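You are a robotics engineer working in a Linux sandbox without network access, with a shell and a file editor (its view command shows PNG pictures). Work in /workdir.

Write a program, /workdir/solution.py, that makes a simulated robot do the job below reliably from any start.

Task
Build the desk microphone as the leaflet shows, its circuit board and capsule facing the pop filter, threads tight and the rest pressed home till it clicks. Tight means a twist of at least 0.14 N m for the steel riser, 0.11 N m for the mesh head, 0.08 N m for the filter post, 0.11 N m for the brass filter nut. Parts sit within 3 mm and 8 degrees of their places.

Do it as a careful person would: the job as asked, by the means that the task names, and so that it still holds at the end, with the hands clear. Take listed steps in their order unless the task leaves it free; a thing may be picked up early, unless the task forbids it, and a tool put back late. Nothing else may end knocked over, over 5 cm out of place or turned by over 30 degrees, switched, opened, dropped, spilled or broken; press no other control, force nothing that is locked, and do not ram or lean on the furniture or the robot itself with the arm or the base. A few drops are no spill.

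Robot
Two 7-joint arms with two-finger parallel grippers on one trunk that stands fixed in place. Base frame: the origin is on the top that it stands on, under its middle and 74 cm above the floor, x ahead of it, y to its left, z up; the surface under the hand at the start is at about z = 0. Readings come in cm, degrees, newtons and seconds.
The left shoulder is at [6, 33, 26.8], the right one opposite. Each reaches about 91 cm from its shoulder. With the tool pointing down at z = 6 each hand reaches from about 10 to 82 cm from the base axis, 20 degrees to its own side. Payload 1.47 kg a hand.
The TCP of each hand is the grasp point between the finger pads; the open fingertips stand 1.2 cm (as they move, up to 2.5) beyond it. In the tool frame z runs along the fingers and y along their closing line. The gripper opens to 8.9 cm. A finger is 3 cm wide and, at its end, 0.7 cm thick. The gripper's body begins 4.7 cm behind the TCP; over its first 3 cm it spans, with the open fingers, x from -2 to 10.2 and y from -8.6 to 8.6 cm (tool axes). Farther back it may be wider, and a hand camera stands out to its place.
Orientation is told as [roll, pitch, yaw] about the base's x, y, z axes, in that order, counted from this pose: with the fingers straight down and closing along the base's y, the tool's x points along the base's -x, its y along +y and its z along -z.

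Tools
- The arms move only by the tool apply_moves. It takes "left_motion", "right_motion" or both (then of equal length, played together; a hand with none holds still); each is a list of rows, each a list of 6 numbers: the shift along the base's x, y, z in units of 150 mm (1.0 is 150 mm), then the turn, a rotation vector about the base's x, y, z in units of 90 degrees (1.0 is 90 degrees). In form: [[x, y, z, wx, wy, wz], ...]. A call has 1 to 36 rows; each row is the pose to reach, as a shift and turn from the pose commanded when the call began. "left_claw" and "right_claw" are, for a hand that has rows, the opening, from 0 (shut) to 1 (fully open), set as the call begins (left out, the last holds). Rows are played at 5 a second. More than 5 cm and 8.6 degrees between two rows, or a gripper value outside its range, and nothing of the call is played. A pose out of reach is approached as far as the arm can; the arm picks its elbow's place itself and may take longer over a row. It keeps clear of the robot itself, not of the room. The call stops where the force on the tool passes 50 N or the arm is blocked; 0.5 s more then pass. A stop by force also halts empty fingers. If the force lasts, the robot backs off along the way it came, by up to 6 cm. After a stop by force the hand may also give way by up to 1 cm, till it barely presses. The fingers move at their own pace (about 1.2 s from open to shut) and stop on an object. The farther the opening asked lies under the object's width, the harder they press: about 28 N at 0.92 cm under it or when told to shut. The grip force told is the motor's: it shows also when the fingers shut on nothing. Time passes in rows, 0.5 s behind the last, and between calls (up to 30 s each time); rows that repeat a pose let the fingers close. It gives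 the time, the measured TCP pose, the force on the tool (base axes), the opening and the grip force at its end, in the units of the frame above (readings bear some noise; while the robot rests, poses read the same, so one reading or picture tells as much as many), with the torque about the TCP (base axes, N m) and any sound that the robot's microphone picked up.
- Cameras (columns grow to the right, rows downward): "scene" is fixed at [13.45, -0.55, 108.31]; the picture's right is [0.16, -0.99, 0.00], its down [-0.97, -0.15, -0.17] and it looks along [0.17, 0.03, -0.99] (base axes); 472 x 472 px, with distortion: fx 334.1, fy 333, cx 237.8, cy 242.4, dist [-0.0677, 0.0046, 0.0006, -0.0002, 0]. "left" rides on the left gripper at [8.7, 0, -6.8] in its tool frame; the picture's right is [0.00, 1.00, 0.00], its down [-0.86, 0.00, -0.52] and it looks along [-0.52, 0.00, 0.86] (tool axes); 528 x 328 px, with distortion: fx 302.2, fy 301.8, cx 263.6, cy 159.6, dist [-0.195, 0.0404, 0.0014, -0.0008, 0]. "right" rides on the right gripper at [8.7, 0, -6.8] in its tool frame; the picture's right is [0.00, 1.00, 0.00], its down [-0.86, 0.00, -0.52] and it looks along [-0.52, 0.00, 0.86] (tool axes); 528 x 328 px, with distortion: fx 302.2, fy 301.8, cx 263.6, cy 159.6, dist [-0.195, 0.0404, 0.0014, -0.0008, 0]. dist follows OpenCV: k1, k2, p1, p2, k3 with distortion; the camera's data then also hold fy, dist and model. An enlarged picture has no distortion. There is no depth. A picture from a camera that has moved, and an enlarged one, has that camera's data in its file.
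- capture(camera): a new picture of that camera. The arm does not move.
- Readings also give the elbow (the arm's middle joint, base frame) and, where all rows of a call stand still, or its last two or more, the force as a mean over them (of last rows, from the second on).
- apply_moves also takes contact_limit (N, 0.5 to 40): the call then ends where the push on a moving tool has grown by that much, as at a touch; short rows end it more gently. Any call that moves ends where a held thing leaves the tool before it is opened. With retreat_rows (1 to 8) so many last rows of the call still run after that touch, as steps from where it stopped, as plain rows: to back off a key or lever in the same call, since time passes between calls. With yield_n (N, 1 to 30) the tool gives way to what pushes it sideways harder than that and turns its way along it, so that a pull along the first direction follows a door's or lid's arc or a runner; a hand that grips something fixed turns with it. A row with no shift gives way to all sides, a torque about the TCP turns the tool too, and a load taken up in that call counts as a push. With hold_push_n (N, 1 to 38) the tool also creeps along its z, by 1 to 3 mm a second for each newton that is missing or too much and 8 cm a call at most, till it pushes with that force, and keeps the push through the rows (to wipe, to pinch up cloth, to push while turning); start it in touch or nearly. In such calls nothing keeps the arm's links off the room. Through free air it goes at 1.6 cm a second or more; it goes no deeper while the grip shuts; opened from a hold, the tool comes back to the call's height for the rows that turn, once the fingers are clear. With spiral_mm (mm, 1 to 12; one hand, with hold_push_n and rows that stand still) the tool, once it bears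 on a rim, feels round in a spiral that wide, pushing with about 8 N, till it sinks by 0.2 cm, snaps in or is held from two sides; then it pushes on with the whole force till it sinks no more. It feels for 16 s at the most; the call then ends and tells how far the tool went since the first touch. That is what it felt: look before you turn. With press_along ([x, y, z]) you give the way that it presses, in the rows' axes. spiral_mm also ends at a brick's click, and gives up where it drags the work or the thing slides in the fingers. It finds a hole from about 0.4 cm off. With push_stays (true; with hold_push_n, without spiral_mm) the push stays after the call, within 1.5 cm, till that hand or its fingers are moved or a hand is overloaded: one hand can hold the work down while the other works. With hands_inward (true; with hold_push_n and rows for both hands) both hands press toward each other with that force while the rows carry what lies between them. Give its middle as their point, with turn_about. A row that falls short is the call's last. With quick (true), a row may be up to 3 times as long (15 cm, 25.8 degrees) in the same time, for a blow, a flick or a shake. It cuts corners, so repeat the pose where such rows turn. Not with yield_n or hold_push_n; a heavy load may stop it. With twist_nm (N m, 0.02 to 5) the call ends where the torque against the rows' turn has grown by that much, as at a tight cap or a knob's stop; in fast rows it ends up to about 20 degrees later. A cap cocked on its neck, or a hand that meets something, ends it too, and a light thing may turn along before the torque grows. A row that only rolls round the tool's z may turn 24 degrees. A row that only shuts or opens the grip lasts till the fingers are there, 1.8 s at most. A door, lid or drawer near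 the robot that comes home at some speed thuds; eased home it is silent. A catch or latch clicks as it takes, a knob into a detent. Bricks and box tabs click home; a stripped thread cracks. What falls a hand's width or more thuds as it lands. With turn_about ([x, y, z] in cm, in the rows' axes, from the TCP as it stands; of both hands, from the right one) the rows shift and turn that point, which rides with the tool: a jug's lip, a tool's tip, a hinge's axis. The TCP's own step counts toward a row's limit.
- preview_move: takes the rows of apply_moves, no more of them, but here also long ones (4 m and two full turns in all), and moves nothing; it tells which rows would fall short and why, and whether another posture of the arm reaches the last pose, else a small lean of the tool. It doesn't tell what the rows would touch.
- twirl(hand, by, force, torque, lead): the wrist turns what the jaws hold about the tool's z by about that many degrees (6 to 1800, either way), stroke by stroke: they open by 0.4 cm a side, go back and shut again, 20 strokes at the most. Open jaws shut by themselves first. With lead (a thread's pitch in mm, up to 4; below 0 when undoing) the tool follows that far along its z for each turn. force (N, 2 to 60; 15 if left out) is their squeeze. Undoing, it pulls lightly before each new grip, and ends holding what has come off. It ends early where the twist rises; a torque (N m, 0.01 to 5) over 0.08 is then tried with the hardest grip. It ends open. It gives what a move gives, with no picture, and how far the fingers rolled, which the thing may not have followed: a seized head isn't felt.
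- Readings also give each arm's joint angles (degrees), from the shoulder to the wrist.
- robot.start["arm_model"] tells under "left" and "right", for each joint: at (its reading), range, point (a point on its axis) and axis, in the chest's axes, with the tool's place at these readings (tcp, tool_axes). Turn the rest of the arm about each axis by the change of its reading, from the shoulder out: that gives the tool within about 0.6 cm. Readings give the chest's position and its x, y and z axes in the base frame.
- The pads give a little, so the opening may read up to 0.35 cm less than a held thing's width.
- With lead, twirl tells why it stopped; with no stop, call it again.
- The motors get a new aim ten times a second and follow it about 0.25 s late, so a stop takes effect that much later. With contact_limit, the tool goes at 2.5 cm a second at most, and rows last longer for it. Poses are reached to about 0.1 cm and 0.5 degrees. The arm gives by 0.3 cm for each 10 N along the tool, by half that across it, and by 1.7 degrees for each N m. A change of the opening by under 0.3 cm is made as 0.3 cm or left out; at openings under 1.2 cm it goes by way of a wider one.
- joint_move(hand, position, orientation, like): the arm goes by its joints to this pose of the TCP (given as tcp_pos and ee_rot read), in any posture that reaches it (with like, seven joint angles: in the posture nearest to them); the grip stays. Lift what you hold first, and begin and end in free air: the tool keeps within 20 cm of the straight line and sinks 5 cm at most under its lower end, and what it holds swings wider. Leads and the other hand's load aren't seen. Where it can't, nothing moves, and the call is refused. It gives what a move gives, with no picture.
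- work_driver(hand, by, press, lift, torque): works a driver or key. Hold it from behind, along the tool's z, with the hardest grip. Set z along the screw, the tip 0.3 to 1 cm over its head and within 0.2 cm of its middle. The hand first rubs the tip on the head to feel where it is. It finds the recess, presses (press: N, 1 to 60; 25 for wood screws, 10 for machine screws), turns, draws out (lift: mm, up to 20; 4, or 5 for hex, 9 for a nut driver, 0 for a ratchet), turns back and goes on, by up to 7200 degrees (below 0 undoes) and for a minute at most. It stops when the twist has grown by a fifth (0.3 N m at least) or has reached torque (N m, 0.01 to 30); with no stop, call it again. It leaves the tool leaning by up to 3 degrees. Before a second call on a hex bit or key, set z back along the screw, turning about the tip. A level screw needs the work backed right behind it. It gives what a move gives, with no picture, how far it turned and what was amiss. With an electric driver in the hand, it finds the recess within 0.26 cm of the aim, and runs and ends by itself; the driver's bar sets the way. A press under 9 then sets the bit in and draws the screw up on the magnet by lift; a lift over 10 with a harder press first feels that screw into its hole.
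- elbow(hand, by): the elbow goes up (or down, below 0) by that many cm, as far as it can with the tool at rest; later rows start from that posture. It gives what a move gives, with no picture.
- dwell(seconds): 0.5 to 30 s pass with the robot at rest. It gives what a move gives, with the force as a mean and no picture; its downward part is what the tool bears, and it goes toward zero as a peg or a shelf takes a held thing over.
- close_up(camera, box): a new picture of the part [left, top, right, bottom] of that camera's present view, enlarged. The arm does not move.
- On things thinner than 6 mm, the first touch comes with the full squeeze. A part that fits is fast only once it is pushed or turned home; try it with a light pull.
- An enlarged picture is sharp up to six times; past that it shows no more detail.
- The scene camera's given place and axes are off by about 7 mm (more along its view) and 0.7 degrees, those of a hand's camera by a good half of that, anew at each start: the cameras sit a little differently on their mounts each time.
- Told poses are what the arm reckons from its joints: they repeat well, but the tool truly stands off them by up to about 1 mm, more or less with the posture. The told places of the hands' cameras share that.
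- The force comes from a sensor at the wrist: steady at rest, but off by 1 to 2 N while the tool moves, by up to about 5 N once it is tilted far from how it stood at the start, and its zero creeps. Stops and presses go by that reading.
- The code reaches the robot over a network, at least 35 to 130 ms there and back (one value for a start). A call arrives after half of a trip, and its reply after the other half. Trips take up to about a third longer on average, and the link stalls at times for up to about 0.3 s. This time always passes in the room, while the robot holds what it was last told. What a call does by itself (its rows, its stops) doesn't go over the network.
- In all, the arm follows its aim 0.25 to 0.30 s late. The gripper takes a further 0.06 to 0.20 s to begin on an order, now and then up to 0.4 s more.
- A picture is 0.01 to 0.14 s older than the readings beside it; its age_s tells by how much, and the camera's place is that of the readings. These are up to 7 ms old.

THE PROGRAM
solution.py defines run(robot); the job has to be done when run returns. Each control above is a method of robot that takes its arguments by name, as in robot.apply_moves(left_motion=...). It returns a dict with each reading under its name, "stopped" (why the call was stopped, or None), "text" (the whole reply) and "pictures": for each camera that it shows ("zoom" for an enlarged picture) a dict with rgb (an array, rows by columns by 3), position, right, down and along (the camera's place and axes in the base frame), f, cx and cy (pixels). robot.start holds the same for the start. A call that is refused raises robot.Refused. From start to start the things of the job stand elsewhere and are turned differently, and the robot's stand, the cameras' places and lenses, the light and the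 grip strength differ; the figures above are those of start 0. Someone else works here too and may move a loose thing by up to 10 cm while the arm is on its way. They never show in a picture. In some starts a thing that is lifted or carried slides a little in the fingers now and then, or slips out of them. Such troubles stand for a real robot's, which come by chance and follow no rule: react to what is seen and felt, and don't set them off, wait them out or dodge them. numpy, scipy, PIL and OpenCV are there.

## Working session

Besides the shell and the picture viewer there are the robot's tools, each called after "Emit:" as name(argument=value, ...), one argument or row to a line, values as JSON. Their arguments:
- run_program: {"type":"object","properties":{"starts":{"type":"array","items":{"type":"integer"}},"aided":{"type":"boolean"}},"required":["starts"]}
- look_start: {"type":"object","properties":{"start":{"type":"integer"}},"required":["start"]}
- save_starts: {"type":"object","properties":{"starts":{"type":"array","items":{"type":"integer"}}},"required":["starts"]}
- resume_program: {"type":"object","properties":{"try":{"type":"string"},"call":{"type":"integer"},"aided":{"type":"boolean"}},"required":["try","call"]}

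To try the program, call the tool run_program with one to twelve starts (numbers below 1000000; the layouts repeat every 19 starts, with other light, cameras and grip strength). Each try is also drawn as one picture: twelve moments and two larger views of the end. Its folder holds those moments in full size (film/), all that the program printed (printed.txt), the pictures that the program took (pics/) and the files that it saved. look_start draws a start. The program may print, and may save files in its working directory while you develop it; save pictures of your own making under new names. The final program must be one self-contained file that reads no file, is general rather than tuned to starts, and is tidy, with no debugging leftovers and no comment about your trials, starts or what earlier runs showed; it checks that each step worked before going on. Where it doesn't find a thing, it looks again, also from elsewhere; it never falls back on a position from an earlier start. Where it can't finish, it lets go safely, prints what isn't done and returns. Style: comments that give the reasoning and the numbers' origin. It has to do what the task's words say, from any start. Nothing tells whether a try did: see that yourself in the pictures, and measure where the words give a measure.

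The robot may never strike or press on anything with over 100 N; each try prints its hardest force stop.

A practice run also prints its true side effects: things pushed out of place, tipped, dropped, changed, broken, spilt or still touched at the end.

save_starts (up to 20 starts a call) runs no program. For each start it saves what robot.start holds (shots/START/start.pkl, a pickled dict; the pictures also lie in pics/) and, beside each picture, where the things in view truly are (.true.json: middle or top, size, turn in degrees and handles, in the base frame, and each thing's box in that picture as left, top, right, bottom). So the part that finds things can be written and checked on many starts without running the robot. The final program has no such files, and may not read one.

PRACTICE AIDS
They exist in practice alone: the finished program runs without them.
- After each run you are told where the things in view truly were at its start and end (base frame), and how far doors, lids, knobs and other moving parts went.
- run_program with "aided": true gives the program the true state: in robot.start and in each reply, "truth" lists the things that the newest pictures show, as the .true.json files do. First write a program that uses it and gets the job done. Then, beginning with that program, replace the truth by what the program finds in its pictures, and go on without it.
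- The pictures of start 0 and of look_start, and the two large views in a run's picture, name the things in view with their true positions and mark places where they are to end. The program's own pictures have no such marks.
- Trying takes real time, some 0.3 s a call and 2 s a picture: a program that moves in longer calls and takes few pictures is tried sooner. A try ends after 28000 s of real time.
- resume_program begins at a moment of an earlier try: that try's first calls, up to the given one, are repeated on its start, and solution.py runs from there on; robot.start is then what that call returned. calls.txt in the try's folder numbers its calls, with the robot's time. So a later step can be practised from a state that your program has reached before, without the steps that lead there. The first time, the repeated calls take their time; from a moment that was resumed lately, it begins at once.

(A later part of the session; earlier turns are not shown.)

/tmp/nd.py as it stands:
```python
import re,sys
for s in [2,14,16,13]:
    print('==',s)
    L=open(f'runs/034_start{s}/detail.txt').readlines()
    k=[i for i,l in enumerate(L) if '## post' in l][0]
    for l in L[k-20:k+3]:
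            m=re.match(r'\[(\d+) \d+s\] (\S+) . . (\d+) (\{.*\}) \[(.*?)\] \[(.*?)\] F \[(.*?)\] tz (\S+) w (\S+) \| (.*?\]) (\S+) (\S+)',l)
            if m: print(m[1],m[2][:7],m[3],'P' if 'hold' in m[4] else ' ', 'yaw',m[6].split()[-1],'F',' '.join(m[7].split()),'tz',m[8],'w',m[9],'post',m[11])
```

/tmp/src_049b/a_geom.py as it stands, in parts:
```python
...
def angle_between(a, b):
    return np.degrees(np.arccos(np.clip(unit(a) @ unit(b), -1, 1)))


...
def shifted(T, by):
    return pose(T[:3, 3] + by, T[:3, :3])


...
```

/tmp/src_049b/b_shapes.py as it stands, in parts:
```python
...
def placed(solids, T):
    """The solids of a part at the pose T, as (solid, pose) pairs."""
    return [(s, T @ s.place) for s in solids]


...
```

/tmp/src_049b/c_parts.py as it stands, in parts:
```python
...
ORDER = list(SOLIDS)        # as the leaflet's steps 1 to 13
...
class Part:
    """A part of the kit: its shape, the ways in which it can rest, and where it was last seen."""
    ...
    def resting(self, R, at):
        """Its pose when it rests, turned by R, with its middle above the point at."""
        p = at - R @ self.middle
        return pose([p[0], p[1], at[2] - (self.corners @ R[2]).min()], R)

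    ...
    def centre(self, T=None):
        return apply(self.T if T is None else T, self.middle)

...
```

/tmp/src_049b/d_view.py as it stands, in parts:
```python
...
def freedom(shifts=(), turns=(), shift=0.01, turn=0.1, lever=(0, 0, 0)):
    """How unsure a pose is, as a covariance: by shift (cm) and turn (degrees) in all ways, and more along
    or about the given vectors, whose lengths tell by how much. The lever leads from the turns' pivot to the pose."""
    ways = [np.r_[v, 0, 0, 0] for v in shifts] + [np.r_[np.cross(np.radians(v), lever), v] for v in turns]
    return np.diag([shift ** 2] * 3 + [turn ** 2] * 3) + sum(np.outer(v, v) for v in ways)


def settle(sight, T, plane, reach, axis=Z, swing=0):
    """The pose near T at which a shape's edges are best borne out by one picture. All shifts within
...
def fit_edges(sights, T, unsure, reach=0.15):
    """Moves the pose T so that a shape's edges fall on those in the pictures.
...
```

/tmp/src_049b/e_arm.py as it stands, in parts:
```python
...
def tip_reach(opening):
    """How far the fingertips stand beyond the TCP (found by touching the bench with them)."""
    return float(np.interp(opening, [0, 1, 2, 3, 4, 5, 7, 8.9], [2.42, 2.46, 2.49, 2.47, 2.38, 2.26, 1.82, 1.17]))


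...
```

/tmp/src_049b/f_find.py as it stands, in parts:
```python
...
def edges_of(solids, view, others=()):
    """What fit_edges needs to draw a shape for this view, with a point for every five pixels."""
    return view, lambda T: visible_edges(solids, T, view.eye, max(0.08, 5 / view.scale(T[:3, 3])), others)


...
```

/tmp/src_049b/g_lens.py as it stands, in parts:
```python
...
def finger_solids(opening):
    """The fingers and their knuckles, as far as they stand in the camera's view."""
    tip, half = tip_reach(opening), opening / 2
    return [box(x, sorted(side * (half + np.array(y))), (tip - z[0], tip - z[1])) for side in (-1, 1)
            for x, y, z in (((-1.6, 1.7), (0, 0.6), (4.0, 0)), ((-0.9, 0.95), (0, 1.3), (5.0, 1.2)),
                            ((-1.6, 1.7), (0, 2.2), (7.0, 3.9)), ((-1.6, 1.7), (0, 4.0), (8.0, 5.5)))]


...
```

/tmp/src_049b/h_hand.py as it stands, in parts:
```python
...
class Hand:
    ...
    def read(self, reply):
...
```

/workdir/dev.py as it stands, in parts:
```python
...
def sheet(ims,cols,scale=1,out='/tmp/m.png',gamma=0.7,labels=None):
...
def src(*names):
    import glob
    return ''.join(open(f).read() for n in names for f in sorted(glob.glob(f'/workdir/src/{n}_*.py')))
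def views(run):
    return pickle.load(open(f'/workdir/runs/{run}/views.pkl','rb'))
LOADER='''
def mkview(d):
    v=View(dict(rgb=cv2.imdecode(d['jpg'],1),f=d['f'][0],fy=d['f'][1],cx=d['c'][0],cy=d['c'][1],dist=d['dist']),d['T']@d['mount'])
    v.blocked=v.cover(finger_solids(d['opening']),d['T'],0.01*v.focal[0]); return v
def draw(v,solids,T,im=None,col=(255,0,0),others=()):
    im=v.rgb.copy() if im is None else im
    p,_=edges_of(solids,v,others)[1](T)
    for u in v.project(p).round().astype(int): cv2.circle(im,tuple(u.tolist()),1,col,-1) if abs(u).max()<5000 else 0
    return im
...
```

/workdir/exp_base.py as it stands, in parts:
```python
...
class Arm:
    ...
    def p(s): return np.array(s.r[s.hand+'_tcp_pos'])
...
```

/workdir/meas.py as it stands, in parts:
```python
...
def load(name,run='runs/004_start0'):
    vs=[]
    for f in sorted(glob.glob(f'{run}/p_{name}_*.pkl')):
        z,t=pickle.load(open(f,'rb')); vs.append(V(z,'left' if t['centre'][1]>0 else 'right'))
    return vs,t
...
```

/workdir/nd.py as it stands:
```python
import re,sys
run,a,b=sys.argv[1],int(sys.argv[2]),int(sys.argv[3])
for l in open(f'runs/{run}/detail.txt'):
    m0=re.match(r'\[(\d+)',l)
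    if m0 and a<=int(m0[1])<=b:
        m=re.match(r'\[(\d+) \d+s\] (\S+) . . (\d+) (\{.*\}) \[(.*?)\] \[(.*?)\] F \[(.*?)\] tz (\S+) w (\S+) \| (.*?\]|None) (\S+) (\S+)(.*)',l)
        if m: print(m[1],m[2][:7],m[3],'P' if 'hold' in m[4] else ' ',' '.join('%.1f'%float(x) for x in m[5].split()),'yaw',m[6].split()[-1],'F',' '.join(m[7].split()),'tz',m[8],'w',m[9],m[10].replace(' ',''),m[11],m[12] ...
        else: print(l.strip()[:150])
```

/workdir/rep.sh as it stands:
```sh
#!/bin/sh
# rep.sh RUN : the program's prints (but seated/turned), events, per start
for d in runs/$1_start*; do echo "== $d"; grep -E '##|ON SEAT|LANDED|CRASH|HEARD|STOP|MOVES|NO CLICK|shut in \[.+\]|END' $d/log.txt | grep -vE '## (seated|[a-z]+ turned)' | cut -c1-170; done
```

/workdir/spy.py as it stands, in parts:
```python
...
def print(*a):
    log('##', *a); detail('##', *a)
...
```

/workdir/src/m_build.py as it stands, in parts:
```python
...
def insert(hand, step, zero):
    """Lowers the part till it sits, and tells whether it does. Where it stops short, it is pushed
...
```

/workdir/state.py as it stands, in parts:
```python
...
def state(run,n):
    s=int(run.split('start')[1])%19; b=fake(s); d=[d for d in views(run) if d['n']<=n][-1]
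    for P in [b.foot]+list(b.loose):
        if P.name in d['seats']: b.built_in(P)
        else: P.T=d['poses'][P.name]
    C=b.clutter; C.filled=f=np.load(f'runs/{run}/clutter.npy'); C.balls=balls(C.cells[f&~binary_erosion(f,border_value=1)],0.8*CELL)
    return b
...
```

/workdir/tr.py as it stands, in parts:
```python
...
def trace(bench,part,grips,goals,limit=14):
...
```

```bash
cd /workdir; ./rep.sh 050; grep -h -E "turned (riser|head|post|nut)" runs/050_*/log.txt | awk '{printf "%s %s %s; ", $4,$5,$7} END {print ""}'; grep -nE "##|TAKE|MOVES|put down" runs/050_start84/log.txt | cut -c1-170
```

```text
== runs/050_start76
[91 122s] ## Setback: the sleeve has been moved.
[827 1364s]    MOVES filter [45.1, 8.2, 17.6] -> [45.9, 8.2, 17.7] tilt 1 build_in/make_fast/square_filter
[874 1433s] END real 1965 s cpu 76 s 138 views
== runs/050_start77
[55 87s] ## Setback: the riser lies otherwise than it seemed.
[66 102s] ## Setback: the riser lies otherwise than it seemed.
[205 345s]    STOP stopped in row 7 (left hand): the held thing left the tool; the commanded pose is now the measured one put_down/carry
[206 347s] ## Setback: the frame slipped out of the fingers.
[217 364s]    MOVES frame [32.1, 2.3, 1.9] -> [34.6, 7.3, 1.9] tilt 90 take
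[218 364s]    MOVES frame [34.6, 7.3, 1.9] -> [35.1, 8.4, 1.9] tilt 90 take/look
[222 364s] ## Setback: the frame has been moved.
[525 904s]    STOP stopped in row 10 (left hand): the held thing left the tool; the commanded pose is now the measured one build_in/carry
[526 906s] ## Setback: the head slipped out of the fingers.
[527 906s]    MOVES head [23.5, 26.5, 2.1] -> [23.1, 27.0, 2.1] tilt 90 search/park/withdraw
[528 908s]    MOVES head [23.1, 27.0, 2.1] -> [20.9, 30.2, 2.1] tilt 90 search/park/withdraw
[844 1478s]    MOVES filter [43.4, 28.4, 17.1] -> [43.2, 28.1, 17.1] tilt 10 build_in/make_fast/run_down
[928 1623s]    MOVES filter [42.8, 28.2, 17.6] -> [43.2, 29.3, 17.6] tilt 1 build_in/make_fast/square_filter
[976 1698s] END real 2396 s cpu 109 s 158 views
== runs/050_start78
[747 1293s]    MOVES filter [22.9, -11.5, 17.2] -> [22.5, -11.4, 17.2] tilt 8 build_in/make_fast/run_down
[761 1316s]    MOVES filter [22.5, -11.3, 17.3] -> [23.0, -11.4, 17.4] tilt 6 build_in/make_fast/run_down/regrip
[765 1322s]    MOVES filter [22.8, -11.4, 17.4] -> [23.2, -11.4, 17.4] tilt 6 build_in/make_fast/run_down/regrip
[811 1404s]    MOVES filter [24.0, -11.3, 17.6] -> [24.8, -11.2, 17.6] tilt 1 build_in/make_fast/square_filter
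[872 1494s] END real 2084 s cpu 85 s 129 views
== runs/050_start79
[198 348s]    MOVES frame [19.9, 15.1, 3.3] -> [14.6, 15.7, 3.3] tilt 0 take
[200 348s]    MOVES frame [14.4, 15.8, 3.3] -> [12.4, 16.0, 3.3] tilt 0 take/look/confirm/identify
[201 348s] ## Setback: the frame has been moved.
[826 1409s]    MOVES filter [41.2, 4.5, 17.6] -> [42.3, 4.5, 17.7] tilt 1 build_in/make_fast/square_filter
[873 1482s] END real 1988 s cpu 77 s 130 views
== runs/050_start80
[45 63s]    shut in ['head']
[383 662s]    STOP stopped in row 12 (right hand): the held thing left the tool; the commanded pose is now the measured one put_down/carry
[384 665s] ## Setback: the capsule slipped out of the fingers.
[666 1170s]    STOP stopped in row 22 (right hand): the held thing left the tool; the commanded pose is now the measured one build_in/carry
[667 1172s] ## Setback: the filter slipped out of the fingers.
[872 1493s]    MOVES filter [16.8, 0.5, 17.6] -> [16.5, 1.1, 17.6] tilt 1 build_in/make_fast/square_filter
[933 1582s] END real 2132 s cpu 83 s 141 views
== runs/050_start81
[400 653s]    NO CLICK
[401 654s]    HEARD heard: thud build_in/snap_in
[405 659s] ## Setback: the capsule has sprung off its seat.
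[414 674s]    ON SEAT capsule False [9.4, 7.2, 1.3]
[905 1490s]    MOVES filter [35.7, -6.4, 17.6] -> [35.7, -7.1, 17.6] tilt 1 build_in/make_fast/square_filter
[959 1569s] END real 2138 s cpu 86 s 156 views
== runs/050_start82
[402 672s]    MOVES ring [46.9, -9.2, 0.3] -> [43.5, -17.9, 0.3] tilt 0 take
[405 677s] ## Setback: the jaws missed the ring.
[873 1480s]    MOVES filter [13.5, 5.2, 17.6] -> [12.9, 5.0, 17.6] tilt 1 build_in/make_fast/square_filter
[926 1558s] END real 2096 s cpu 93 s 141 views
== runs/050_start83
[805 1376s]    MOVES filter [34.1, 14.8, 17.6] -> [34.7, 14.5, 17.7] tilt 1 build_in/make_fast/square_filter
[852 1447s] END real 1939 s cpu 72 s 123 views
== runs/050_start84
[164 288s]    MOVES mount [49.3, 53.7, 1.3] -> [57.9, 57.7, 1.3] tilt 0 take
[167 293s] ## Setback: the jaws missed the mount.
[344 644s] ## Not done: there is no way to take the mount. Not built in: mount, frame, board, sleeve, deck, capsule, ring, head, post, filter, nut.
[347 654s] END real 768 s cpu 76 s 66 views
== runs/050_start85
[132 245s]    shut in ['frame', 'deck']
[138 261s] ## Setback: the deck has been moved.
[143 268s]    MOVES frame [11.5, 0.6, 2.0] -> [19.9, 0.3, 2.0] tilt 90 take
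[144 268s]    MOVES frame [19.9, 0.3, 2.0] -> [19.9, 0.8, 1.9] tilt 90 take/look
[145 268s] ## Setback: the frame has been moved.
[580 1057s] ## Setback: the right arm didn't get to where it was sent.
[593 1083s]    ON SEAT head True [15.2, -13.7, 18.2]
[848 1536s]    MOVES filter [22.6, -14.1, 17.1] -> [22.2, -13.9, 17.1] tilt 10 build_in/make_fast/run_down
[932 1681s]    MOVES filter [22.4, -13.5, 17.6] -> [23.3, -13.8, 17.7] tilt 1 build_in/make_fast/square_filter
[982 1762s] END real 2433 s cpu 108 s 184 views
== runs/050_start86
[61 87s] ## Setback: the right arm can't take the riser that way.
[63 93s] ## Setback: the right arm can't take the riser that way.
[301 518s]    STOP stopped in row 24 (left hand): the held thing left the tool; the commanded pose is now the measured one build_in/carry
[302 520s] ## Setback: the board slipped out of the fingers.
[632 1092s]    STOP stopped in row 11 (right hand): the held thing left the tool; the commanded pose is now the measured one build_in/carry
[633 1094s] ## Setback: the post slipped out of the fingers.
[642 1109s]    ON SEAT post False [36.4, -11.3, 7.2]
[931 1586s]    MOVES filter [27.4, -3.2, 17.6] -> [27.2, -3.9, 17.6] tilt 1 build_in/make_fast/square_filter
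[986 1668s] END real 2313 s cpu 102 s 155 views
== runs/050_start87
[187 300s]    MOVES ring [36.6, -8.8, 0.3] -> [36.5, -10.5, 0.3] tilt 0 put_down/carry
[187 300s]    MOVES deck [34.5, 0.6, 1.4] -> [33.8, 0.9, 1.4] tilt 0 put_down/carry
[187 300s]    STOP stopped in row 7 (left hand): the held thing left the tool; the commanded pose is now the measured one put_down/carry
[188 302s] ## Setback: the frame slipped out of the fingers.
[240 388s]    STOP stopped in row 7 (left hand): the held thing left the tool; the commanded pose is now the measured one build_in/carry
[241 390s] ## Setback: the frame slipped out of the fingers.
[331 523s]    STOP stopped in row 16 (left hand): the held thing left the tool; the commanded pose is now the measured one build_in/carry
[332 525s] ## Setback: the sleeve slipped out of the fingers.
[998 1603s]    MOVES filter [12.3, 9.9, 17.7] -> [11.2, 10.6, 17.7] tilt 1 build_in/make_fast/square_filter
[1040 1665s] END real 2391 s cpu 117 s 168 views
riser 1072 0.220; head 1082 0.180; post 1126 0.170; nut 2188 0.180; riser 1073 0.230; head 1081 0.200; post 1110 0.180; nut 2193 0.170; riser 1073 0.210; head 1082 0.190; post 1087 0.180; nut 2238 0.160; riser 1075 0.260; head 1084 0.190; post 1092 0.180; nut 2189 0.170; riser 1087 0.210; head 1081 0.180; post 1090 0.190; nut 2240 0.170; riser 1070 0.210; head 1082 0.180; post 1126 0.170; nut 2224 0.190; riser 1087 0.220; head 1081 0.180; post 1126 0.180; nut 2182 0.160; riser 1090 0.200; head 1231 0.180; post 1143 0.160; nut 2177 0.190; riser 1071 0.210; riser 1080 0.210; head 937 0.190; post 1121 0.190; nut 2196 0.210; riser 1071 0.210; head 1084 0.180; post 1128 0.170; nut 2209 0.190; riser 1071 0.210; head 1081 0.180; post 1124 0.170; nut 2139 0.160; 
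18:[46 63s] TAKE riser left shifting_grips at [45.2 37.8  2.6] yaw -177 lean 0 w 2.20/4.00
22:[66 106s]    put down ['[0. 0. 0.] tilt 90.0/90[38. 42.  1.]']
23:[66 106s] TAKE riser left next_grips at [38.  41.9  3. ] yaw -257 lean 24 w 2.20/4.00
26:[87 145s]    put down ['[0. 0. 0.] tilt 0.0/0[38. 42.  3.]']
27:[87 145s] TAKE riser left next_grips at [38. 42.  4.] yaw -167 lean 0 w 2.20/4.00
36:[152 268s] TAKE mount left next_grips at [49.3 53.7  3.9] yaw -160 lean 0 w 4.60/6.40
38:[164 288s]    MOVES mount [49.3, 53.7, 1.3] -> [57.9, 57.7, 1.3] tilt 0 take
39:[167 293s] ## Setback: the jaws missed the mount.
41:[173 300s] TAKE post left next_grips at [51.2 -1.6 12.4] yaw -220 lean 0 w 1.35/3.15
44:[191 336s]    put down ['[0.  0.1 0. ] tilt 0.0/0[ 20. -15.   7.]']
45:[191 336s] TAKE sleeve left next_grips at [35.2 25.7  4.9] yaw -190 lean 0 w 4.04/5.84
48:[212 374s]    put down ['[-0.1 -0.1  0. ] tilt 0.0/0[32. 39.  3.]']
49:[212 374s] TAKE head left next_grips at [35.8 -2.7  3. ] yaw -182 lean 35 w 4.06/5.86
52:[234 418s]    put down ['[-0.2  -0.1  -0.05] tilt 0.0/0[32. -9.  3.]']
53:[234 418s] TAKE board left shifting_grips at [50.3 44.7  3. ] yaw -31 lean 20 w 1.58/3.38
58:[258 470s]    put down ['[0.  0.1 0. ] tilt 0.0/0 yaw 0.3[44. 42.  2.]']
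59:[258 470s] TAKE frame right next_grips at [44.  29.2  3. ] yaw -3 lean 24 w 3.90/5.70
62:[279 518s]    put down ['[0.  0.1 0. ] tilt 0.0/0 yaw 0.1[47. -9.  3.]']
63:[279 518s] TAKE nut left next_grips at [24.4  6.1  3. ] yaw -180 lean 0 w 2.00/3.80
66:[301 560s]    put down ['[-0.2  0.1  0. ] tilt 0.0/0[20. -3.  1.]']
67:[301 560s] TAKE deck left next_grips at [49.8  4.5  3.3] yaw -210 lean 0 w 3.28/5.08
70:[322 598s]    put down ['[-0.1  0.   0. ] tilt 0.0/0[44. 30.  1.]']
71:[322 598s] TAKE ring right next_grips at [25.1 26.5  2.5] yaw -110 lean 0 w 4.16/5.96
74:[344 644s]    put down ['[-0.1  0.1  0. ] tilt 0.0/0[20. 15.  0.]']
75:[344 644s] ## Not done: there is no way to take the mount. Not built in: mount, frame, board, sleeve, deck, capsule, ring, head, post, filter, nut.
```

View /workdir/runs/050_start84/film.png

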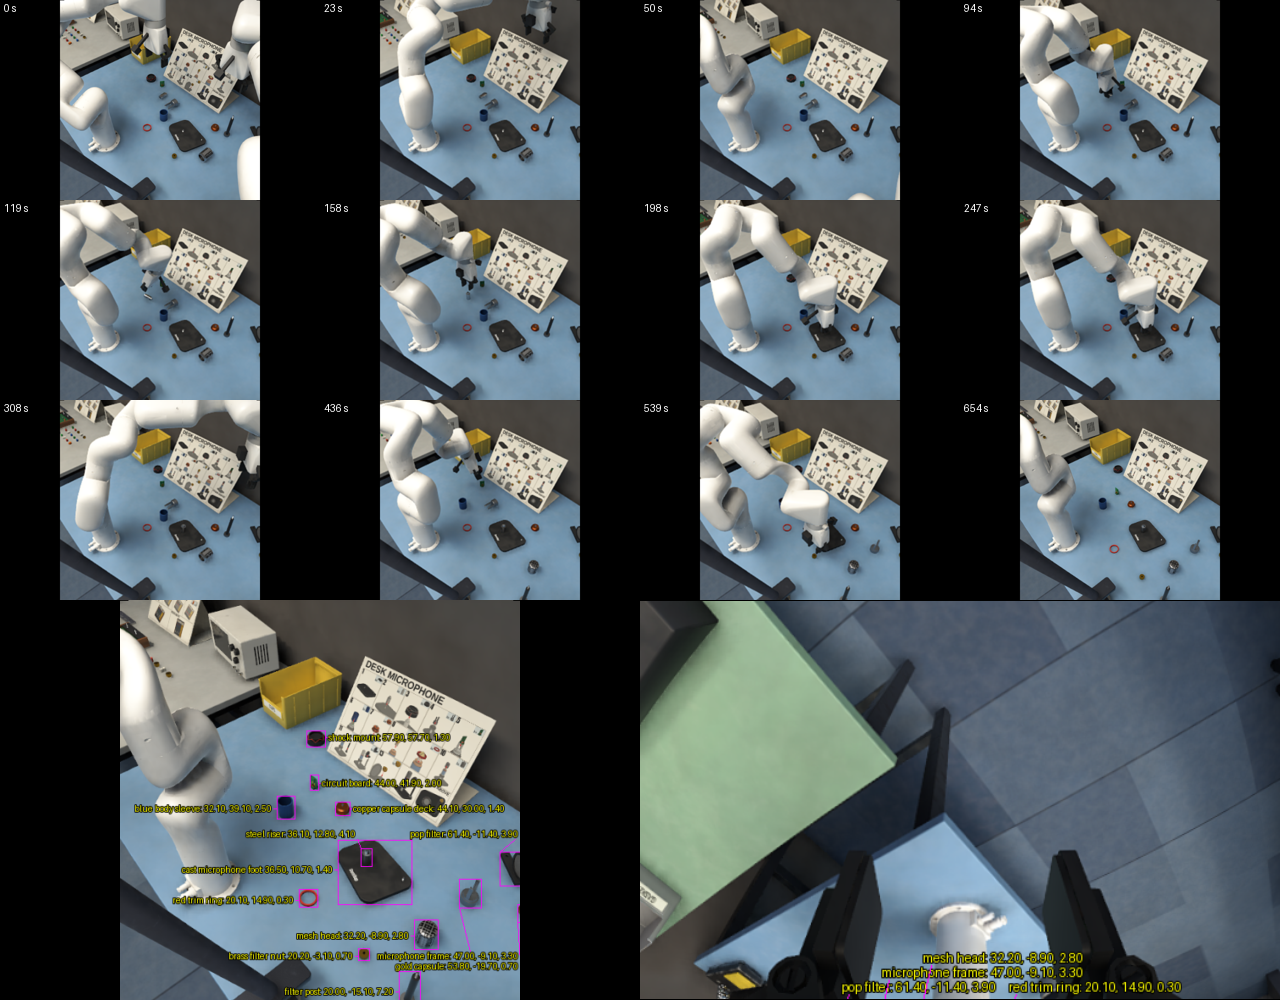

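```bash
cd /workdir && cat state.py tr.py; sed -n 36,41p runs/050_start84/log.txt | cut -c1-170; grep -n "NO CLICK" -B8 -A6 runs/050_start81/log.txt | cut -c1-170; grep -n "didn't get" -B8 -A8 runs/050_start85/log.txt | cut -c1-170
```

```text
# rebuild the program's belief at call n of a run, for planner tests
from plansim import *
def state(run,n):
    s=int(run.split('start')[1])%19; b=fake(s); d=[d for d in views(run) if d['n']<=n][-1]
    for P in [b.foot]+list(b.loose):
        if P.name in d['seats']: b.built_in(P)
        else: P.T=d['poses'][P.name]
    C=b.clutter; C.filled=f=np.load(f'runs/{run}/clutter.npy'); C.balls=balls(C.cells[f&~binary_erosion(f,border_value=1)],0.8*CELL)
    return b
def why(b,part,grips):
    for hand in b.hands:
        things=b.things(hand,[part])
        for g in grips(part):
            room=gap(g.T,hand_shape(g.width+LEAST_SLACK),things)
            print(hand.side,g.T[:3,3].round(1),'yaw %.0f lean %.0f room %.1f'%(yaw_of(g.T),angle_between(g.T[:3,2],-Z),room),len(hand.postures(g.T)))
from stress import *
from state import state
from builtins import print
def trace(bench,part,grips,goals,limit=14):
    options=[]; rooms=[]
    for hand in bench.hands:
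        things = bench.things(hand, [part])
        burden = (0.3 * (hand.strain(part.centre()) + hand.strain(bench.foot.T[:3, 3])))
        for grip in grips(part):
            room = gap(grip.T, hand_shape(grip.width + LEAST_SLACK), things)
            rooms.append((round(float(room),1),hand.side[0],round(wrap(yaw_of(grip.T))),round(angle_between(grip.T[:3,2],-Z)),len(hand.postures(grip.T))))
            if room > 0.15:
                for q in hand.postures(grip.T):
                    merit = min(room, 2.5) + grip.merit - burden - 0.004 * abs(q[6]) - 0.05 * max(0, 25 - hand.chain.margin(q))
                    options.append((merit, hand, things, grip, room, q))
    print(len(options),'options', sorted(rooms,reverse=True)[:8])
    for _, hand, things, grip, room, q in sorted(options, key=lambda option: -option[0])[:limit]:
        opening = min(grip.width + np.clip(2 * room, LEAST_SLACK, 1.8), FULL_OPENING)
        shape, load = hand_shape(opening), Load(part, inv(grip.T) @ part.T, grip.width, grip.R)
        msg=[]
        for back, eye in approaches(part, grip):
            rise = through(grip.T, shifted(grip.T, back), eye)
            c=is_clear([grip.T] + rise, shape, things, 0.0)
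            q_eye = traced(hand.chain, q, rise, things) if c else None
            higher = q_eye is not None and next(ways_up(hand.chain, q_eye, eye, shape, things), None)
            m='blocked' if not c else 'untraced' if q_eye is None else 'noup' if not higher else 'ok'
            if higher:
                gl=list(islice(goals(bench,hand,load),30))
                m+=' goals %d carry %s'%(len(gl),any(carry_ways(bench, hand, q, grip.T, load, iter(gl), 14)))
            msg.append(m)
        print(hand.side,'yaw %.0f lean %.0f room %.1f'%(yaw_of(grip.T),angle_between(grip.T[:3,2],-Z),room),q.round(),msg)
[152 268s] TAKE mount left next_grips at [49.3 53.7  3.9] yaw -160 lean 0 w 4.60/6.40
[162 280s]    confirm mount True 11 1.40 [ 0.01 -0.08  0.06] tilt 0.0/0
[164 288s]    MOVES mount [49.3, 53.7, 1.3] -> [57.9, 57.7, 1.3] tilt 0 take
[167 293s] ## Setback: the jaws missed the mount.
[173 300s]    identify [58. 58.] mount 1.33 [-0.   -0.02 -0.06] tilt 0.0/0
[173 300s] TAKE post left next_grips at [51.2 -1.6 12.4] yaw -220 lean 0 w 1.35/3.15
95-[357 594s] TAKE capsule right next_grips at [ 44.  -33.    3.7] yaw -168 lean 0 w 0.90/2.70
96-[365 601s]    identify [ 31. -24.] None
97-[368 605s]    confirm capsule True 6 1.21 [ 0.1  -0.03 -0.01] tilt 0.0/0 yaw -0.3
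98-[371 612s]    taken w 0.92 [ 0.11 -0.04  0.  ] tilt 0.0/0 yaw -0.2
99-[375 622s]    foot 0.48 [-0.01  0.08  0.07] tilt 0.1/0 yaw -0.0
100-[376 622s]    held 0.43 [-0.08  0.15  0.01] tilt 0.3/0 yaw -0.1 -> [-0.39  0.08  0.52] tilt 4.3/0 yaw -0.1
101-[377 622s]    target 0.50 [-0.04  0.11  0.02]
102-[382 631s]    inserted True in 3 calls; z 0.23 [-0.43  0.03  0.49] tilt 0.3/4 yaw 0.2
103:[400 653s]    NO CLICK
104-[401 654s]    HEARD heard: thud build_in/snap_in
105-[405 659s] ## Setback: the capsule has sprung off its seat.
106-[413 674s]    foot 0.48 [0.05 0.01 0.07] tilt 0.2/0 yaw -0.4
107-[414 674s]    seated capsule None
108-[414 674s]    ON SEAT capsule False [9.4, 7.2, 1.3]
109-[420 680s]    identify [35. -1.] None
147-[555 1008s]    put down ['[ 0.1  -0.1  -0.05] tilt 0.0/0[ 35. -45.   3.]']
148-[555 1008s] TAKE head right next_grips at [ 35.  -45.    4.9] yaw -203 lean 0 w 4.00/5.80
149-[565 1019s]    confirm head True 4 1.09 [0.01 0.06 0.05] tilt 0.0/0
150-[568 1027s]    taken w 4.0 [-0.03 -0.04  0.04] tilt 0.0/0
151-[571 1035s]    foot 0.55 [-0.04 -0.06  0.07] tilt 0.1/0 yaw 1.0
152-[572 1035s]    held 0.45 [-0.07 -0.08 -0.03] tilt 0.5/0 -> [-0.02 -0.08 -0.08] tilt 0.3/0
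153-[573 1035s]    target 0.59 [-0.07 -0.01  0.03]
154-[578 1050s]    inserted True in 3 calls; z 0.01 [-0.09 -0.05 -0.06] tilt 0.3/0
155:[580 1057s] ## Setback: the right arm didn't get to where it was sent.
156-[589 1076s]    foot 0.37 [ 0.04 -0.06  0.07] tilt 0.1/0 yaw 0.9
157-[590 1076s]    seated head 0.0
158-[593 1083s]    ON SEAT head True [15.2, -13.7, 18.2]
159-[631 1164s]    turned head 937 twist 0.190
160-[632 1165s]    BUILT head [-0.02  0.05 -0.01] tilt 0.1/0
161-[632 1165s] TAKE post right next_grips at [ 42.  -24.8  12.4] yaw -170 lean 0 w 1.35/3.15
162-[643 1181s]    confirm post True 3 1.15 [ 0.01  0.05 -0.  ] tilt 0.0/0
163-[646 1188s]    taken w 1.41 [ 0.01 -0.02 -0.01] tilt 0.1/0
```

```bash
cd /workdir && cat > /tmp/t.py <<'E'
from tr import *
b=state('050_start84',173); p=[p for p in b.loose if p.name=='mount'][0]
p.T=p.resting(np.eye(3),np.array([57.9,57.7,0]))
trace(b,p,next_grips,seat_goals,4); trace(b,p,shifting_grips,bench_goals,12)
f=b.clutter.filled; c=b.clutter.cells
H=(f*c[...,2]).max(2)
xs=c[:,0,0,0]; ys=c[0,:,0,1]
print('    ',' '.join('%2d'%y for y in ys if 42<y<76))
for i,x in enumerate(xs):
    if 48<x<76: print('%4.1f'%x,' '.join('%2d'%h if h else ' .' for h,y in zip(H[i],ys) if 42<y<76))
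V=views('050_start84'); d=[d for d in V if d['n']>167 and d['f'][0]<320][0]
sheet([cv2.imdecode(d['jpg'],1) for d in V if d['f'][0]<320 and d['side']=='left' and (d['n']<25 or 160<d['n']<174)][:6],2)
E
OMP_NUM_THREADS=1 timeout 500 python3 -c "import sys; sys.path.insert(0,'.'); exec(open('/tmp/t.py').read())"; python3 nd.py 050_start85 577 582 | cut -c1-250;  python3 nd.py 050_start81 371 404 | cut -c1-200
```

```text
0 options [(-2.0, 'r', 100, 0, 0), (-2.0, 'r', 90, 0, 0), (-2.0, 'r', 80, 0, 0), (-2.0, 'r', 70, 0, 0), (-2.0, 'r', 60, 0, 0), (-2.0, 'r', 50, 0, 0), (-2.0, 'r', 40, 0, 0), (-2.0, 'r', 30, 0, 0)]
0 options [(-0.7, 'r', 30, 35, 0), (-0.7, 'r', 30, 35, 0), (-0.7, 'r', -150, 40, 0), (-0.7, 'r', -150, 40, 0), (-0.7, 'l', 30, 35, 0), (-0.7, 'l', 30, 35, 0), (-0.7, 'l', -150, 40, 1), (-0.7, 'l', -150, 40, 1)]
     43 45 46 48 49 51 52 54 55 57 58 60 61 63 64 66 67 69 70 72 73 75
48.5  .  .  .  .  .  .  .  .  .  .  .  .  .  .  .  .  .  .  .  .  .  .
50.0  .  .  .  .  .  .  .  .  .  .  .  .  .  .  .  .  .  .  .  .  .  .
51.5  .  .  .  .  .  .  .  .  .  .  .  .  .  . 25 25 25 25 23 26 26 26
53.0  .  .  .  .  .  .  .  .  .  .  .  .  .  . 19 19 19 20 20 26 26 26
54.5  .  . 26 26 26  .  .  .  .  .  .  .  .  . 13 13 14 14 14 26 26 26
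56.0  .  . 26 26 26  .  .  .  .  .  .  .  .  . 13 13 13 13 13 26 26 26
57.5  2 26 26 26 26 23  .  .  .  .  .  .  .  . 13 13 13 13 13 26 26 26
59.0  8 26 26 26 26 26 26 26  .  .  .  .  .  . 26 26 13 13 13 26 26 26
60.5 26 26 26 26 26 26 26 26 26  .  .  .  .  . 26 26 26 26 26 26 26 26
62.0 26 26 26 26 26 26 26 26 26  .  .  .  .  . 26 26 26 26 26 26 26 26
63.5 26 26 26 26 26 26 26 26 26  .  .  .  .  . 26 26 26 26 26 26 26 26
65.0 26 26 26 26 26 26 26 26 26  .  .  .  .  . 26 26 26 26 26 26 26 26
66.5 26 26 26 26 26 26 26 26 26  .  .  .  . 26 26 26 26 26 26 26 26 26
68.0 26 26 26 26 26 26 26 26 26  .  .  .  . 26 26 26 26 26 26 26 26 26
69.5 26 26 26 26 26 26 26 26 26 26 26 26 26 26 26 26 26 26 26 26 26 26
71.0 26 26 26 26 26 26 26 26 26 26 26 26 26 26 26 26 26 26 26 26 26 26
72.5 26 26 26 26 26 26 26 26 26 26 26 26 26 26 26 26 26 26 26 26 26 26
74.0 26 26 26 26 26 26 26 26 26 26 26 26 26 26 26 26 26 26 26 26 26 26
75.5 26 26 26 26 26 26 26 26 26 26 26 26 26 26 26 26 26 26 26 26 26 26
577 insert 6 P 15.2 -13.8 20.3 yaw -141. F -0.1 -1.3 4.2 tz -0.03 w 4.0 [15.2,-13.7,18.2] -40.0 0  
578 insert 3   15.2 -13.8 20.3 yaw -141. F 0. -1.3 4.1 tz -0.03 w 4.0 [15.3,-13.7,18.2] -40.0 0  
579 build_i 3   15.2 -13.8 20.3 yaw -141.1 F 0.9 2.6 -4.8 tz -0.01 w 4.0 [15.2,-13.8,18.2] -40.0 0  
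580 run_dow 26 P 15.2 -13.6 20.3 yaw 74. F 2.9 0.6 1.4 tz -0.01 w 4.0 [15.2,-13.7,18.2] 175.0 0  
[580 1057s] ## Setback: the right arm didn't get to where it was sent.
581 withdra 1   15.2 -13.6 20.3 yaw 74. F 0.4 0. -2.5 tz -0.03 w 5.17 [15.2,-13.7,18.2] 175.0 0  
371 take 1   43.9 -33.1 3.7 yaw -167.1 F -1. -0.7 0.6 tz 0.01 w 0.92 [43.9,-33.1,1.9] -77.0 0  
373 carry 27   38.9 -16.5 11.7 yaw -5.3 F -1. -0.6 0.2 tz 0.0 w 0.88 [38.9,-16.5,9.9] 85.0 0  
374 carry 19   33.7 0.8 23.4 yaw 2. F -0.8 -0.5 0.2 tz 0.0 w 0.88 [33.7,0.7,21.6] 92.0 0  
378 aim 5   33.2 0.9 21.6 yaw 2.3 F -0.7 -0.5 0.2 tz 0.01 w 0.88 [33.3,0.9,19.9] 92.0 4  
379 build_i 0   33.2 0.9 21.6 yaw 2.3 F -0.9 -0.4 0.2 tz 0.01 w 0.88 [33.3,0.9,19.8] 92.0 4  
380 insert 15   33.2 0.9 20.3 yaw 2.3 F -1.2 -0.8 1. tz 0.01 w 0.88 [33.4,0.9,18.6] 92.0 4  stop12 the force on the tool changed by as mu
381 insert 6 P 33.2 1.0 20.3 yaw 2.3 F -2.1 -1.8 4.5 tz 0.0 w 0.88 [33.4,0.9,18.6] 92.0 4  
382 insert 3   33.2 0.9 20.3 yaw 2.3 F -1. -0.2 3.7 tz 0.01 w 0.88 [33.4,0.9,18.6] 92.0 4  
383 press 3   33.2 1.0 20.3 yaw 2.3 F -2. -1.6 6. tz 0.0 w 0.88 [33.4,0.9,18.6] 92.0 4  
384 press 3   33.2 1.0 20.3 yaw 2.3 F -2.5 -1.1 8.7 tz 0.0 w 0.88 [33.4,0.9,18.6] 92.0 4  
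385 press 3   33.2 1.0 20.3 yaw 2.3 F -2.9 -1.8 10.6 tz -0.01 w 0.88 [33.4,0.9,18.6] 92.0 5  
386 press 3   33.2 1.0 20.3 yaw 2.3 F -1.9 -1.9 11.7 tz 0.0 w 0.88 [33.4,1.0,18.6] 92.0 5  
387 press 3   33.2 1.0 20.3 yaw 2.3 F -2.7 -3.2 15.2 tz -0.01 w 0.88 [33.4,1.0,18.6] 92.0 5  
388 press 3   33.2 1.0 20.3 yaw 2.3 F -2.1 -1.7 15.9 tz 0.0 w 0.88 [33.4,1.0,18.6] 92.0 5  
389 press 3   33.2 1.0 20.3 yaw 2.3 F -2.9 -2.7 19.3 tz -0.01 w 0.88 [33.4,1.0,18.6] 92.0 5  
390 press 3   33.2 1.0 20.3 yaw 2.3 F -1.6 -1.2 20. tz 0.0 w 0.88 [33.4,0.9,18.6] 92.0 5  
391 press 3   33.2 1.0 20.3 yaw 2.2 F -2.7 -3.5 23.7 tz -0.02 w 0.88 [33.4,1.0,18.6] 92.0 5  
392 press 3   33.2 1.0 20.3 yaw 2.2 F -1.7 -1.8 24.4 tz -0.01 w 0.88 [33.4,0.9,18.6] 92.0 5  
393 press 3   33.2 1.0 20.3 yaw 2.2 F -2.6 -2.8 27.8 tz -0.02 w 0.88 [33.4,0.9,18.6] 92.0 5  
394 press 3   33.2 1.0 20.3 yaw 2.2 F -1.8 -2.6 28.8 tz -0.02 w 0.88 [33.4,0.9,18.6] 92.0 6  
395 press 3   33.2 0.9 20.3 yaw 2.2 F -2.9 -2.4 31.6 tz -0.01 w 0.88 [33.4,0.9,18.6] 92.0 6  
396 press 3   33.2 0.9 20.3 yaw 2.2 F -3.7 -2.9 33.5 tz -0.03 w 0.88 [33.4,0.9,18.6] 92.0 6  
397 press 3   33.2 0.9 20.2 yaw 2.2 F -3.7 -2.4 35.7 tz -0.03 w 0.92 [33.3,0.9,18.5] 92.0 7  
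398 press 3   33.1 0.8 20.2 yaw 2.2 F 2. 2.3 21.8 tz 0.03 w 0.88 [33.2,0.8,18.5] 92.0 7  
399 press 3   33.0 0.6 20.2 yaw 2.2 F 1.1 2.1 13.5 tz 0.01 w 0.88 [33.1,0.6,18.5] 92.0 7  
400 press 3   32.8 0.5 20.2 yaw 2.3 F -0.3 0.2 4.9 tz 0.01 w 0.88 [32.9,0.4,18.5] 92.0 6  
401 snap_in 1   32.8 0.5 20.2 yaw 2.3 F -0.9 -0.4 0.6 tz 0.01 w 1.67 [7.5,7.8,4.8] 73.0 159   heard: thud
402 snap_in 1   33.2 0.9 20.0 yaw 2.4 F -0.9 -0.3 0.7 tz 0.01 w 1.67 [9.4,7.3,1.3] 107.0 79  
403 snap_in 1   33.2 0.8 20.0 yaw 2.4 F -0.9 -0.2 0.7 tz 0.0 w 0.0 [9.4,7.2,1.3] 107.0 79  
404 let_go 1   33.2 0.8 20.0 yaw 2.4 F -0.7 -0.2 0.7 tz 0.0 w 2.49 [9.4,7.2,1.3] 107.0 79  
```

View /tmp/m.png

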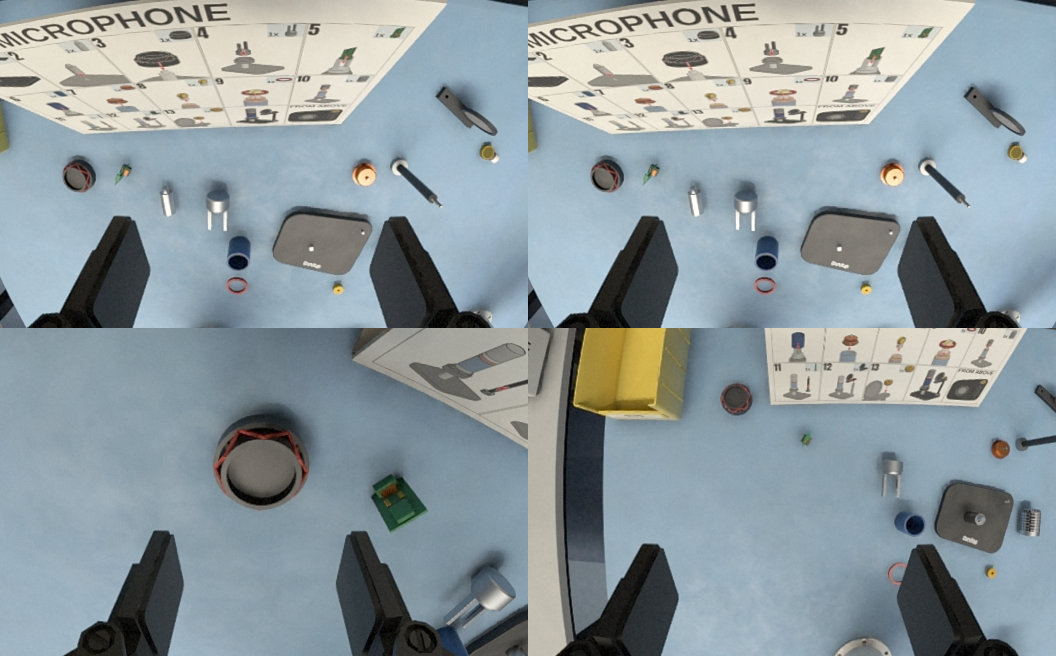

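```bash
cd /workdir && grep -h " held " runs/050_*/log.txt runs/044_*/log.txt | python3 -c "
import sys,re
import numpy as np
n=0
for l in sys.stdin:
    m=re.findall(r'\[\s*(-?[\d.]+)\s+(-?[\d.]+)\s+(-?[\d.]+)\s*\]',l)
    if len(m)==2:
        a,b=np.array(m,float); n+=1
        if np.linalg.norm(a)>0.3 or np.linalg.norm(b)>0.25: print(l.strip()[:150])
print(n)
"; cat > /tmp/t.py <<'E'
from dev import *
exec(src(*'abcdefghik')); exec(LOADER)
d=[d for d in views('050_start81') if d['n']==376][0]
v=mkview(d); v.blocked[:]=False
part=Part('capsule'); T0=d['T']; held=T0@d['load'][1]; opening=d['opening']
others=placed(finger_solids(opening)[::4], T0)
sight = edges_of(part.solids, v, others)
x, y, z = T0[:3, :3].T
depth = part.height + (held[2, 3] - T0[2,3]) + tip_reach(opening)
slide, swivel = (np.clip(depth - 0.3, 0.1, 3.6), 10)
ims=[v.rgb]
for slid in np.arange(0, slide, 0.35):
    T = settle(sight, shifted(held, slid * z), (x, 0.3 * y), 0.8, y, swivel)
    shifts = [0.3 * x, 0.1 * y, (0.2 if slid or not swivel else 0.05) * z]
    T, support = fit_edges([sight], T, freedom(shifts, [0.3 * swivel * y], lever=(T - T0)[:3, 3] @ x * x))
    print(slid,round(support,3),(part.centre(T)-part.centre(held))@T0[:3,:3],round(angle_between(T[:3,2],Z),1), support - 0.05 * bool(slid) - 0.5 * abs((part.centre(T) - part.centre(held)) @ x))
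    if slid<1: ims.append(draw(v,part.solids,T,others=others))
sheet(ims,2)
E
OMP_NUM_THREADS=1 timeout 500 python3 -c "import sys; sys.path.insert(0,'.'); exec(open('/tmp/t.py').read())"
```

```text
[746 1323s]    held 0.54 [ 0.18 -0.05 -0.5 ] tilt 0.3/2 yaw 0.5 -> [-0.04 -0.09  0.04] tilt 0.8/2 yaw 0.4
[233 410s]    held 0.59 [ 0.24 -0.12 -0.22] tilt 0.6/0 yaw 0.5 -> [ 0.16 -0.16  0.17] tilt 0.3/0 yaw 0.5
[689 1203s]    held 0.50 [-0.16 -0.11  0.09] tilt 0.2/0 yaw -0.1 -> [-0.2  -0.13  0.09] tilt 0.1/0 yaw -0.2
[376 622s]    held 0.43 [-0.08  0.15  0.01] tilt 0.3/0 yaw -0.1 -> [-0.39  0.08  0.52] tilt 4.3/0 yaw -0.1
[487 806s]    held 0.39 [-0.02  0.16 -0.06] tilt 0.6/1 yaw 0.6 -> [ 0.17  0.2  -0.08] tilt 4.5/1 yaw 0.6
[718 1198s]    held 0.63 [ 0.1  -0.11 -0.4 ] tilt 0.3/1 yaw -0.3 -> [-0.02 -0.15  0.01] tilt 0.2/1 yaw -0.3
[290 478s]    held 0.72 [ 0.29 -0.07 -0.07] tilt 0.2/0 -> [ 0.09 -0.05  0.16] tilt 0.2/0
[467 776s]    held 0.37 [ 0.24 -0.08 -0.05] tilt 0.4/0 -> [ 0.43 -0.09 -0.08] tilt 5.2/0
[621 1085s]    held 0.50 [ 0.1  -0.06 -0.11] tilt 0.6/5 yaw -0.3 -> [ 0.17 -0.04 -0.25] tilt 0.3/5 yaw -0.2
[613 1064s]    held 0.56 [ 0.06 -0.01  0.11] tilt 0.8/1 yaw 0.4 -> [-0.17 -0.03  0.21] tilt 4.0/1 yaw 0.4
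[615 1067s]    held 0.56 [-0.19  0.07  0.13] tilt 0.7/4 yaw 0.4 -> [-0.18  0.07  0.17] tilt 0.5/4 yaw 0.4
[606 1015s]    held 0.50 [ 0.09  0.09 -0.75] tilt 0.4/1 -> [-0.13  0.05  0.36] tilt 0.7/1
[236 393s]    held 0.58 [ 0.04 -0.07 -3.1 ] tilt 0.2/1 yaw 0.2 -> [ 0.06 -0.05 -0.11] tilt 0.8/1 yaw 0.2
[275 447s]    held 0.47 [-0.04 -0.03 -0.36] tilt 0.2/0 yaw 0.1 -> [-0.19 -0.05  0.  ] tilt 0.5/0 yaw 0.1
[139 209s]    held 0.52 [ 0.09 -0.05  0.03] tilt 0.1/0 -> [ 0.   -0.3   0.01] tilt 1.7/0
[242 415s]    held 0.44 [-0.05  0.1  -0.2 ] tilt 0.6/0 yaw 0.1 -> [-0.19  0.09  0.16] tilt 0.3/0 yaw 0.1
[676 1180s]    held 0.57 [ 0.04 -0.08 -0.83] tilt 0.3/2 yaw 0.2 -> [ 0.09 -0.1  -0.23] tilt 4.8/2 yaw 0.2
[678 1184s]    held 0.57 [ 0.07 -0.02 -0.35] tilt 0.3/3 yaw 0.3 -> [ 0.05  0.01 -0.31] tilt 0.2/3 yaw 0.4
[147 249s]    held 0.65 [ 0.1   0.08 -0.5 ] tilt 0.2/0 -> [0.01 0.07 0.07] tilt 0.3/0
[368 613s]    held 0.39 [ 0.13 -0.   -0.47] tilt 0.2/0 yaw -0.3 -> [ 0.09 -0.01 -0.04] tilt 1.1/0 yaw -0.3
289
0.0 0.342 [-0.856 -0.072 -0.041] 5.9 -0.08575042818332917
0.35 0.425 [-0.41  -0.083  0.419] 4.3 0.17025300845512098
0.7 0.394 [-0.534 -0.085  0.72 ] 0.1 0.07747931975888156
1.0499999999999998 0.366 [-0.747 -0.092  1.026] 0.5 -0.05785671251533436
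1.4 0.317 [-0.786 -0.093  1.276] 6.3 -0.12632174645326522
1.75 0.258 [-0.585 -0.092  1.745] 3.8 -0.08422849317958714
2.0999999999999996 0.227 [-0.799 -0.093  2.   ] 2.8 -0.22229337186946918
```

View /tmp/m.png

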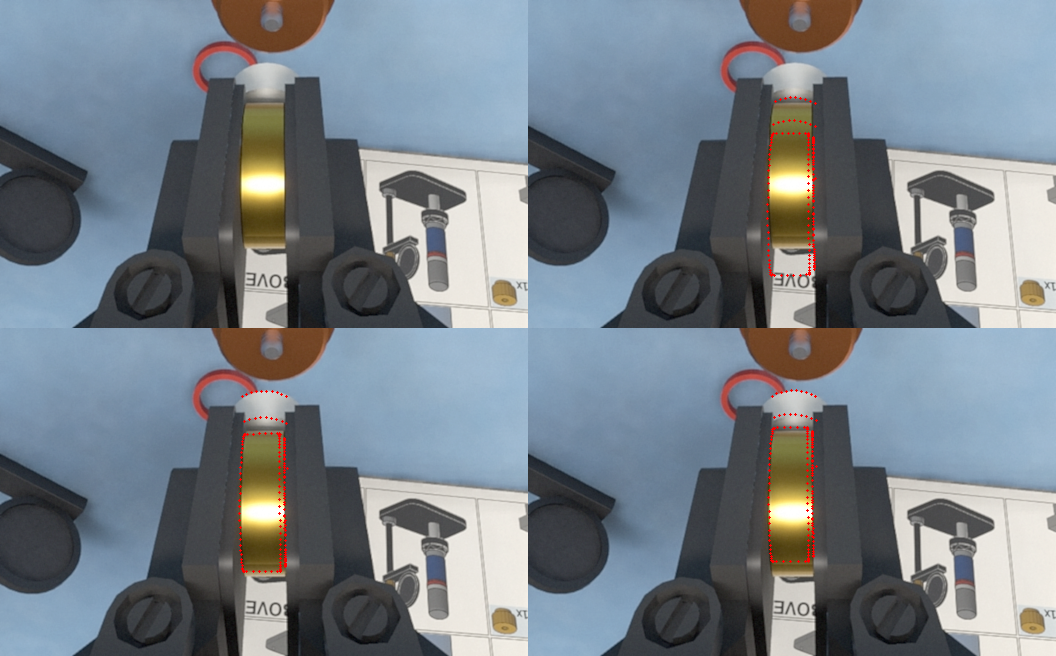

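```bash
cd /workdir && cat held.py | head -50; ls runs | cut -d_ -f1 | sort | uniq -c | tail -14
```

```text
import re,sys,glob,numpy as np
n=0
for f in sorted(sum([glob.glob(f'runs/{r}_*/log.txt') for r in sys.argv[1:]],[])):
    part=None
    for l in open(f):
        m=re.search(r'TAKE (\w+)',l)
        if m: part=m[1]
        if '   held ' in l and 'truth' not in l:
            a,b=[np.array(x.split(),float) for x in re.findall(r'\[([-\d. ]+)\]',l)[-2:]]; n+=1
            if abs(a).max()>0.27 or abs(b).max()>0.27 or abs(a-b)[2]>0.13: print(f[5:-8],part,l.strip()[:140])
print(n)
     12 037
      4 038
     12 039
      1 040
      1 041
      1 042
      1 043
     12 044
      1 045
      1 046
     12 047
      6 048
     12 049
     12 050
```

```bash
cd /workdir && cat > heldset.py <<'E'
# collects the views of measure_held (whole part) with their truth
from dev import *
import re
out=[]
for r in sorted(glob.glob('runs/0[345]*_start*')):
    if int(r[5:8])<37: continue
    try: V=views(r[5:])
    except Exception: continue
    prev=None
    for d in V:
        if d['tag'].endswith('measure_held') and d['load'] and d['load'][0] in d['truth']:
            second=d['load'][0]=='filter' and prev is not None and prev['tag'].endswith('measure_held')
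            if not second: out.append(dict(d,run=r[5:],truth=d['truth'][d['load'][0]]))
        prev=d
pickle.dump(out,open('/tmp/held.pkl','wb')); print(len(out))
E
timeout 550 python3 heldset.py; ls -la /tmp/held.pkl
```

```text
698
-rw-r--r-- 1 agent agent 162077414 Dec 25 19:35 /tmp/held.pkl
```

```bash
cd /workdir && cat > /tmp/t.py <<'E'
from dev import *
exec(src(*'abcdefghik')); exec(LOADER)
import multiprocessing as mp
D=pickle.load(open('/tmp/held.pkl','rb')); P={n:Part(n) for n in ORDER[1:]}
def one(i):
    d=D[i]; v=mkview(d); v.blocked[:]=False
    part=P[d['load'][0]]; T0=d['T']; held=T0@d['load'][1]; opening=d['opening']
    sight = edges_of(part.solids, v, placed(finger_solids(opening)[::4], T0))
    x, y, z = T0[:3, :3].T
    depth = part.height + (held[2, 3] - T0[2,3]) + tip_reach(opening)
    slide, swivel = (np.clip(depth - 0.3, 0.1, 3.6), 10)
    out=[]
    for slid in np.arange(0, slide, 0.35):
        for mode,(reach,sw) in enumerate(((0.8,10),(0.25,0))):
            T = settle(sight, shifted(held, slid * z), (x, 0.3 * y if mode==0 else y), reach, y, sw)
            shifts = [0.3 * x, 0.1 * y, (0.2 if slid else 0.05) * z]
            T, support = fit_edges([sight], T, freedom(shifts, [0.3 * swivel * y], lever=(T - T0)[:3, 3] @ x * x))
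            out.append((slid,mode,support,T))
    return dict(run=d['run'],n=d['n'],name=part.name,T0=T0,held=held,truth=d['truth'],fits=out)
with mp.get_context('fork').Pool(2) as p: R=p.map(one,range(len(D)),10)
pickle.dump(R,open('/tmp/heldfits.pkl','wb'))
E
time OMP_NUM_THREADS=1 timeout 570 python3 -c "import sys; sys.path.insert(0,'.'); exec(open('/tmp/t.py').read())"
```

```text
real	2m56.460s
user	5m34.570s
sys	0m5.202s
```

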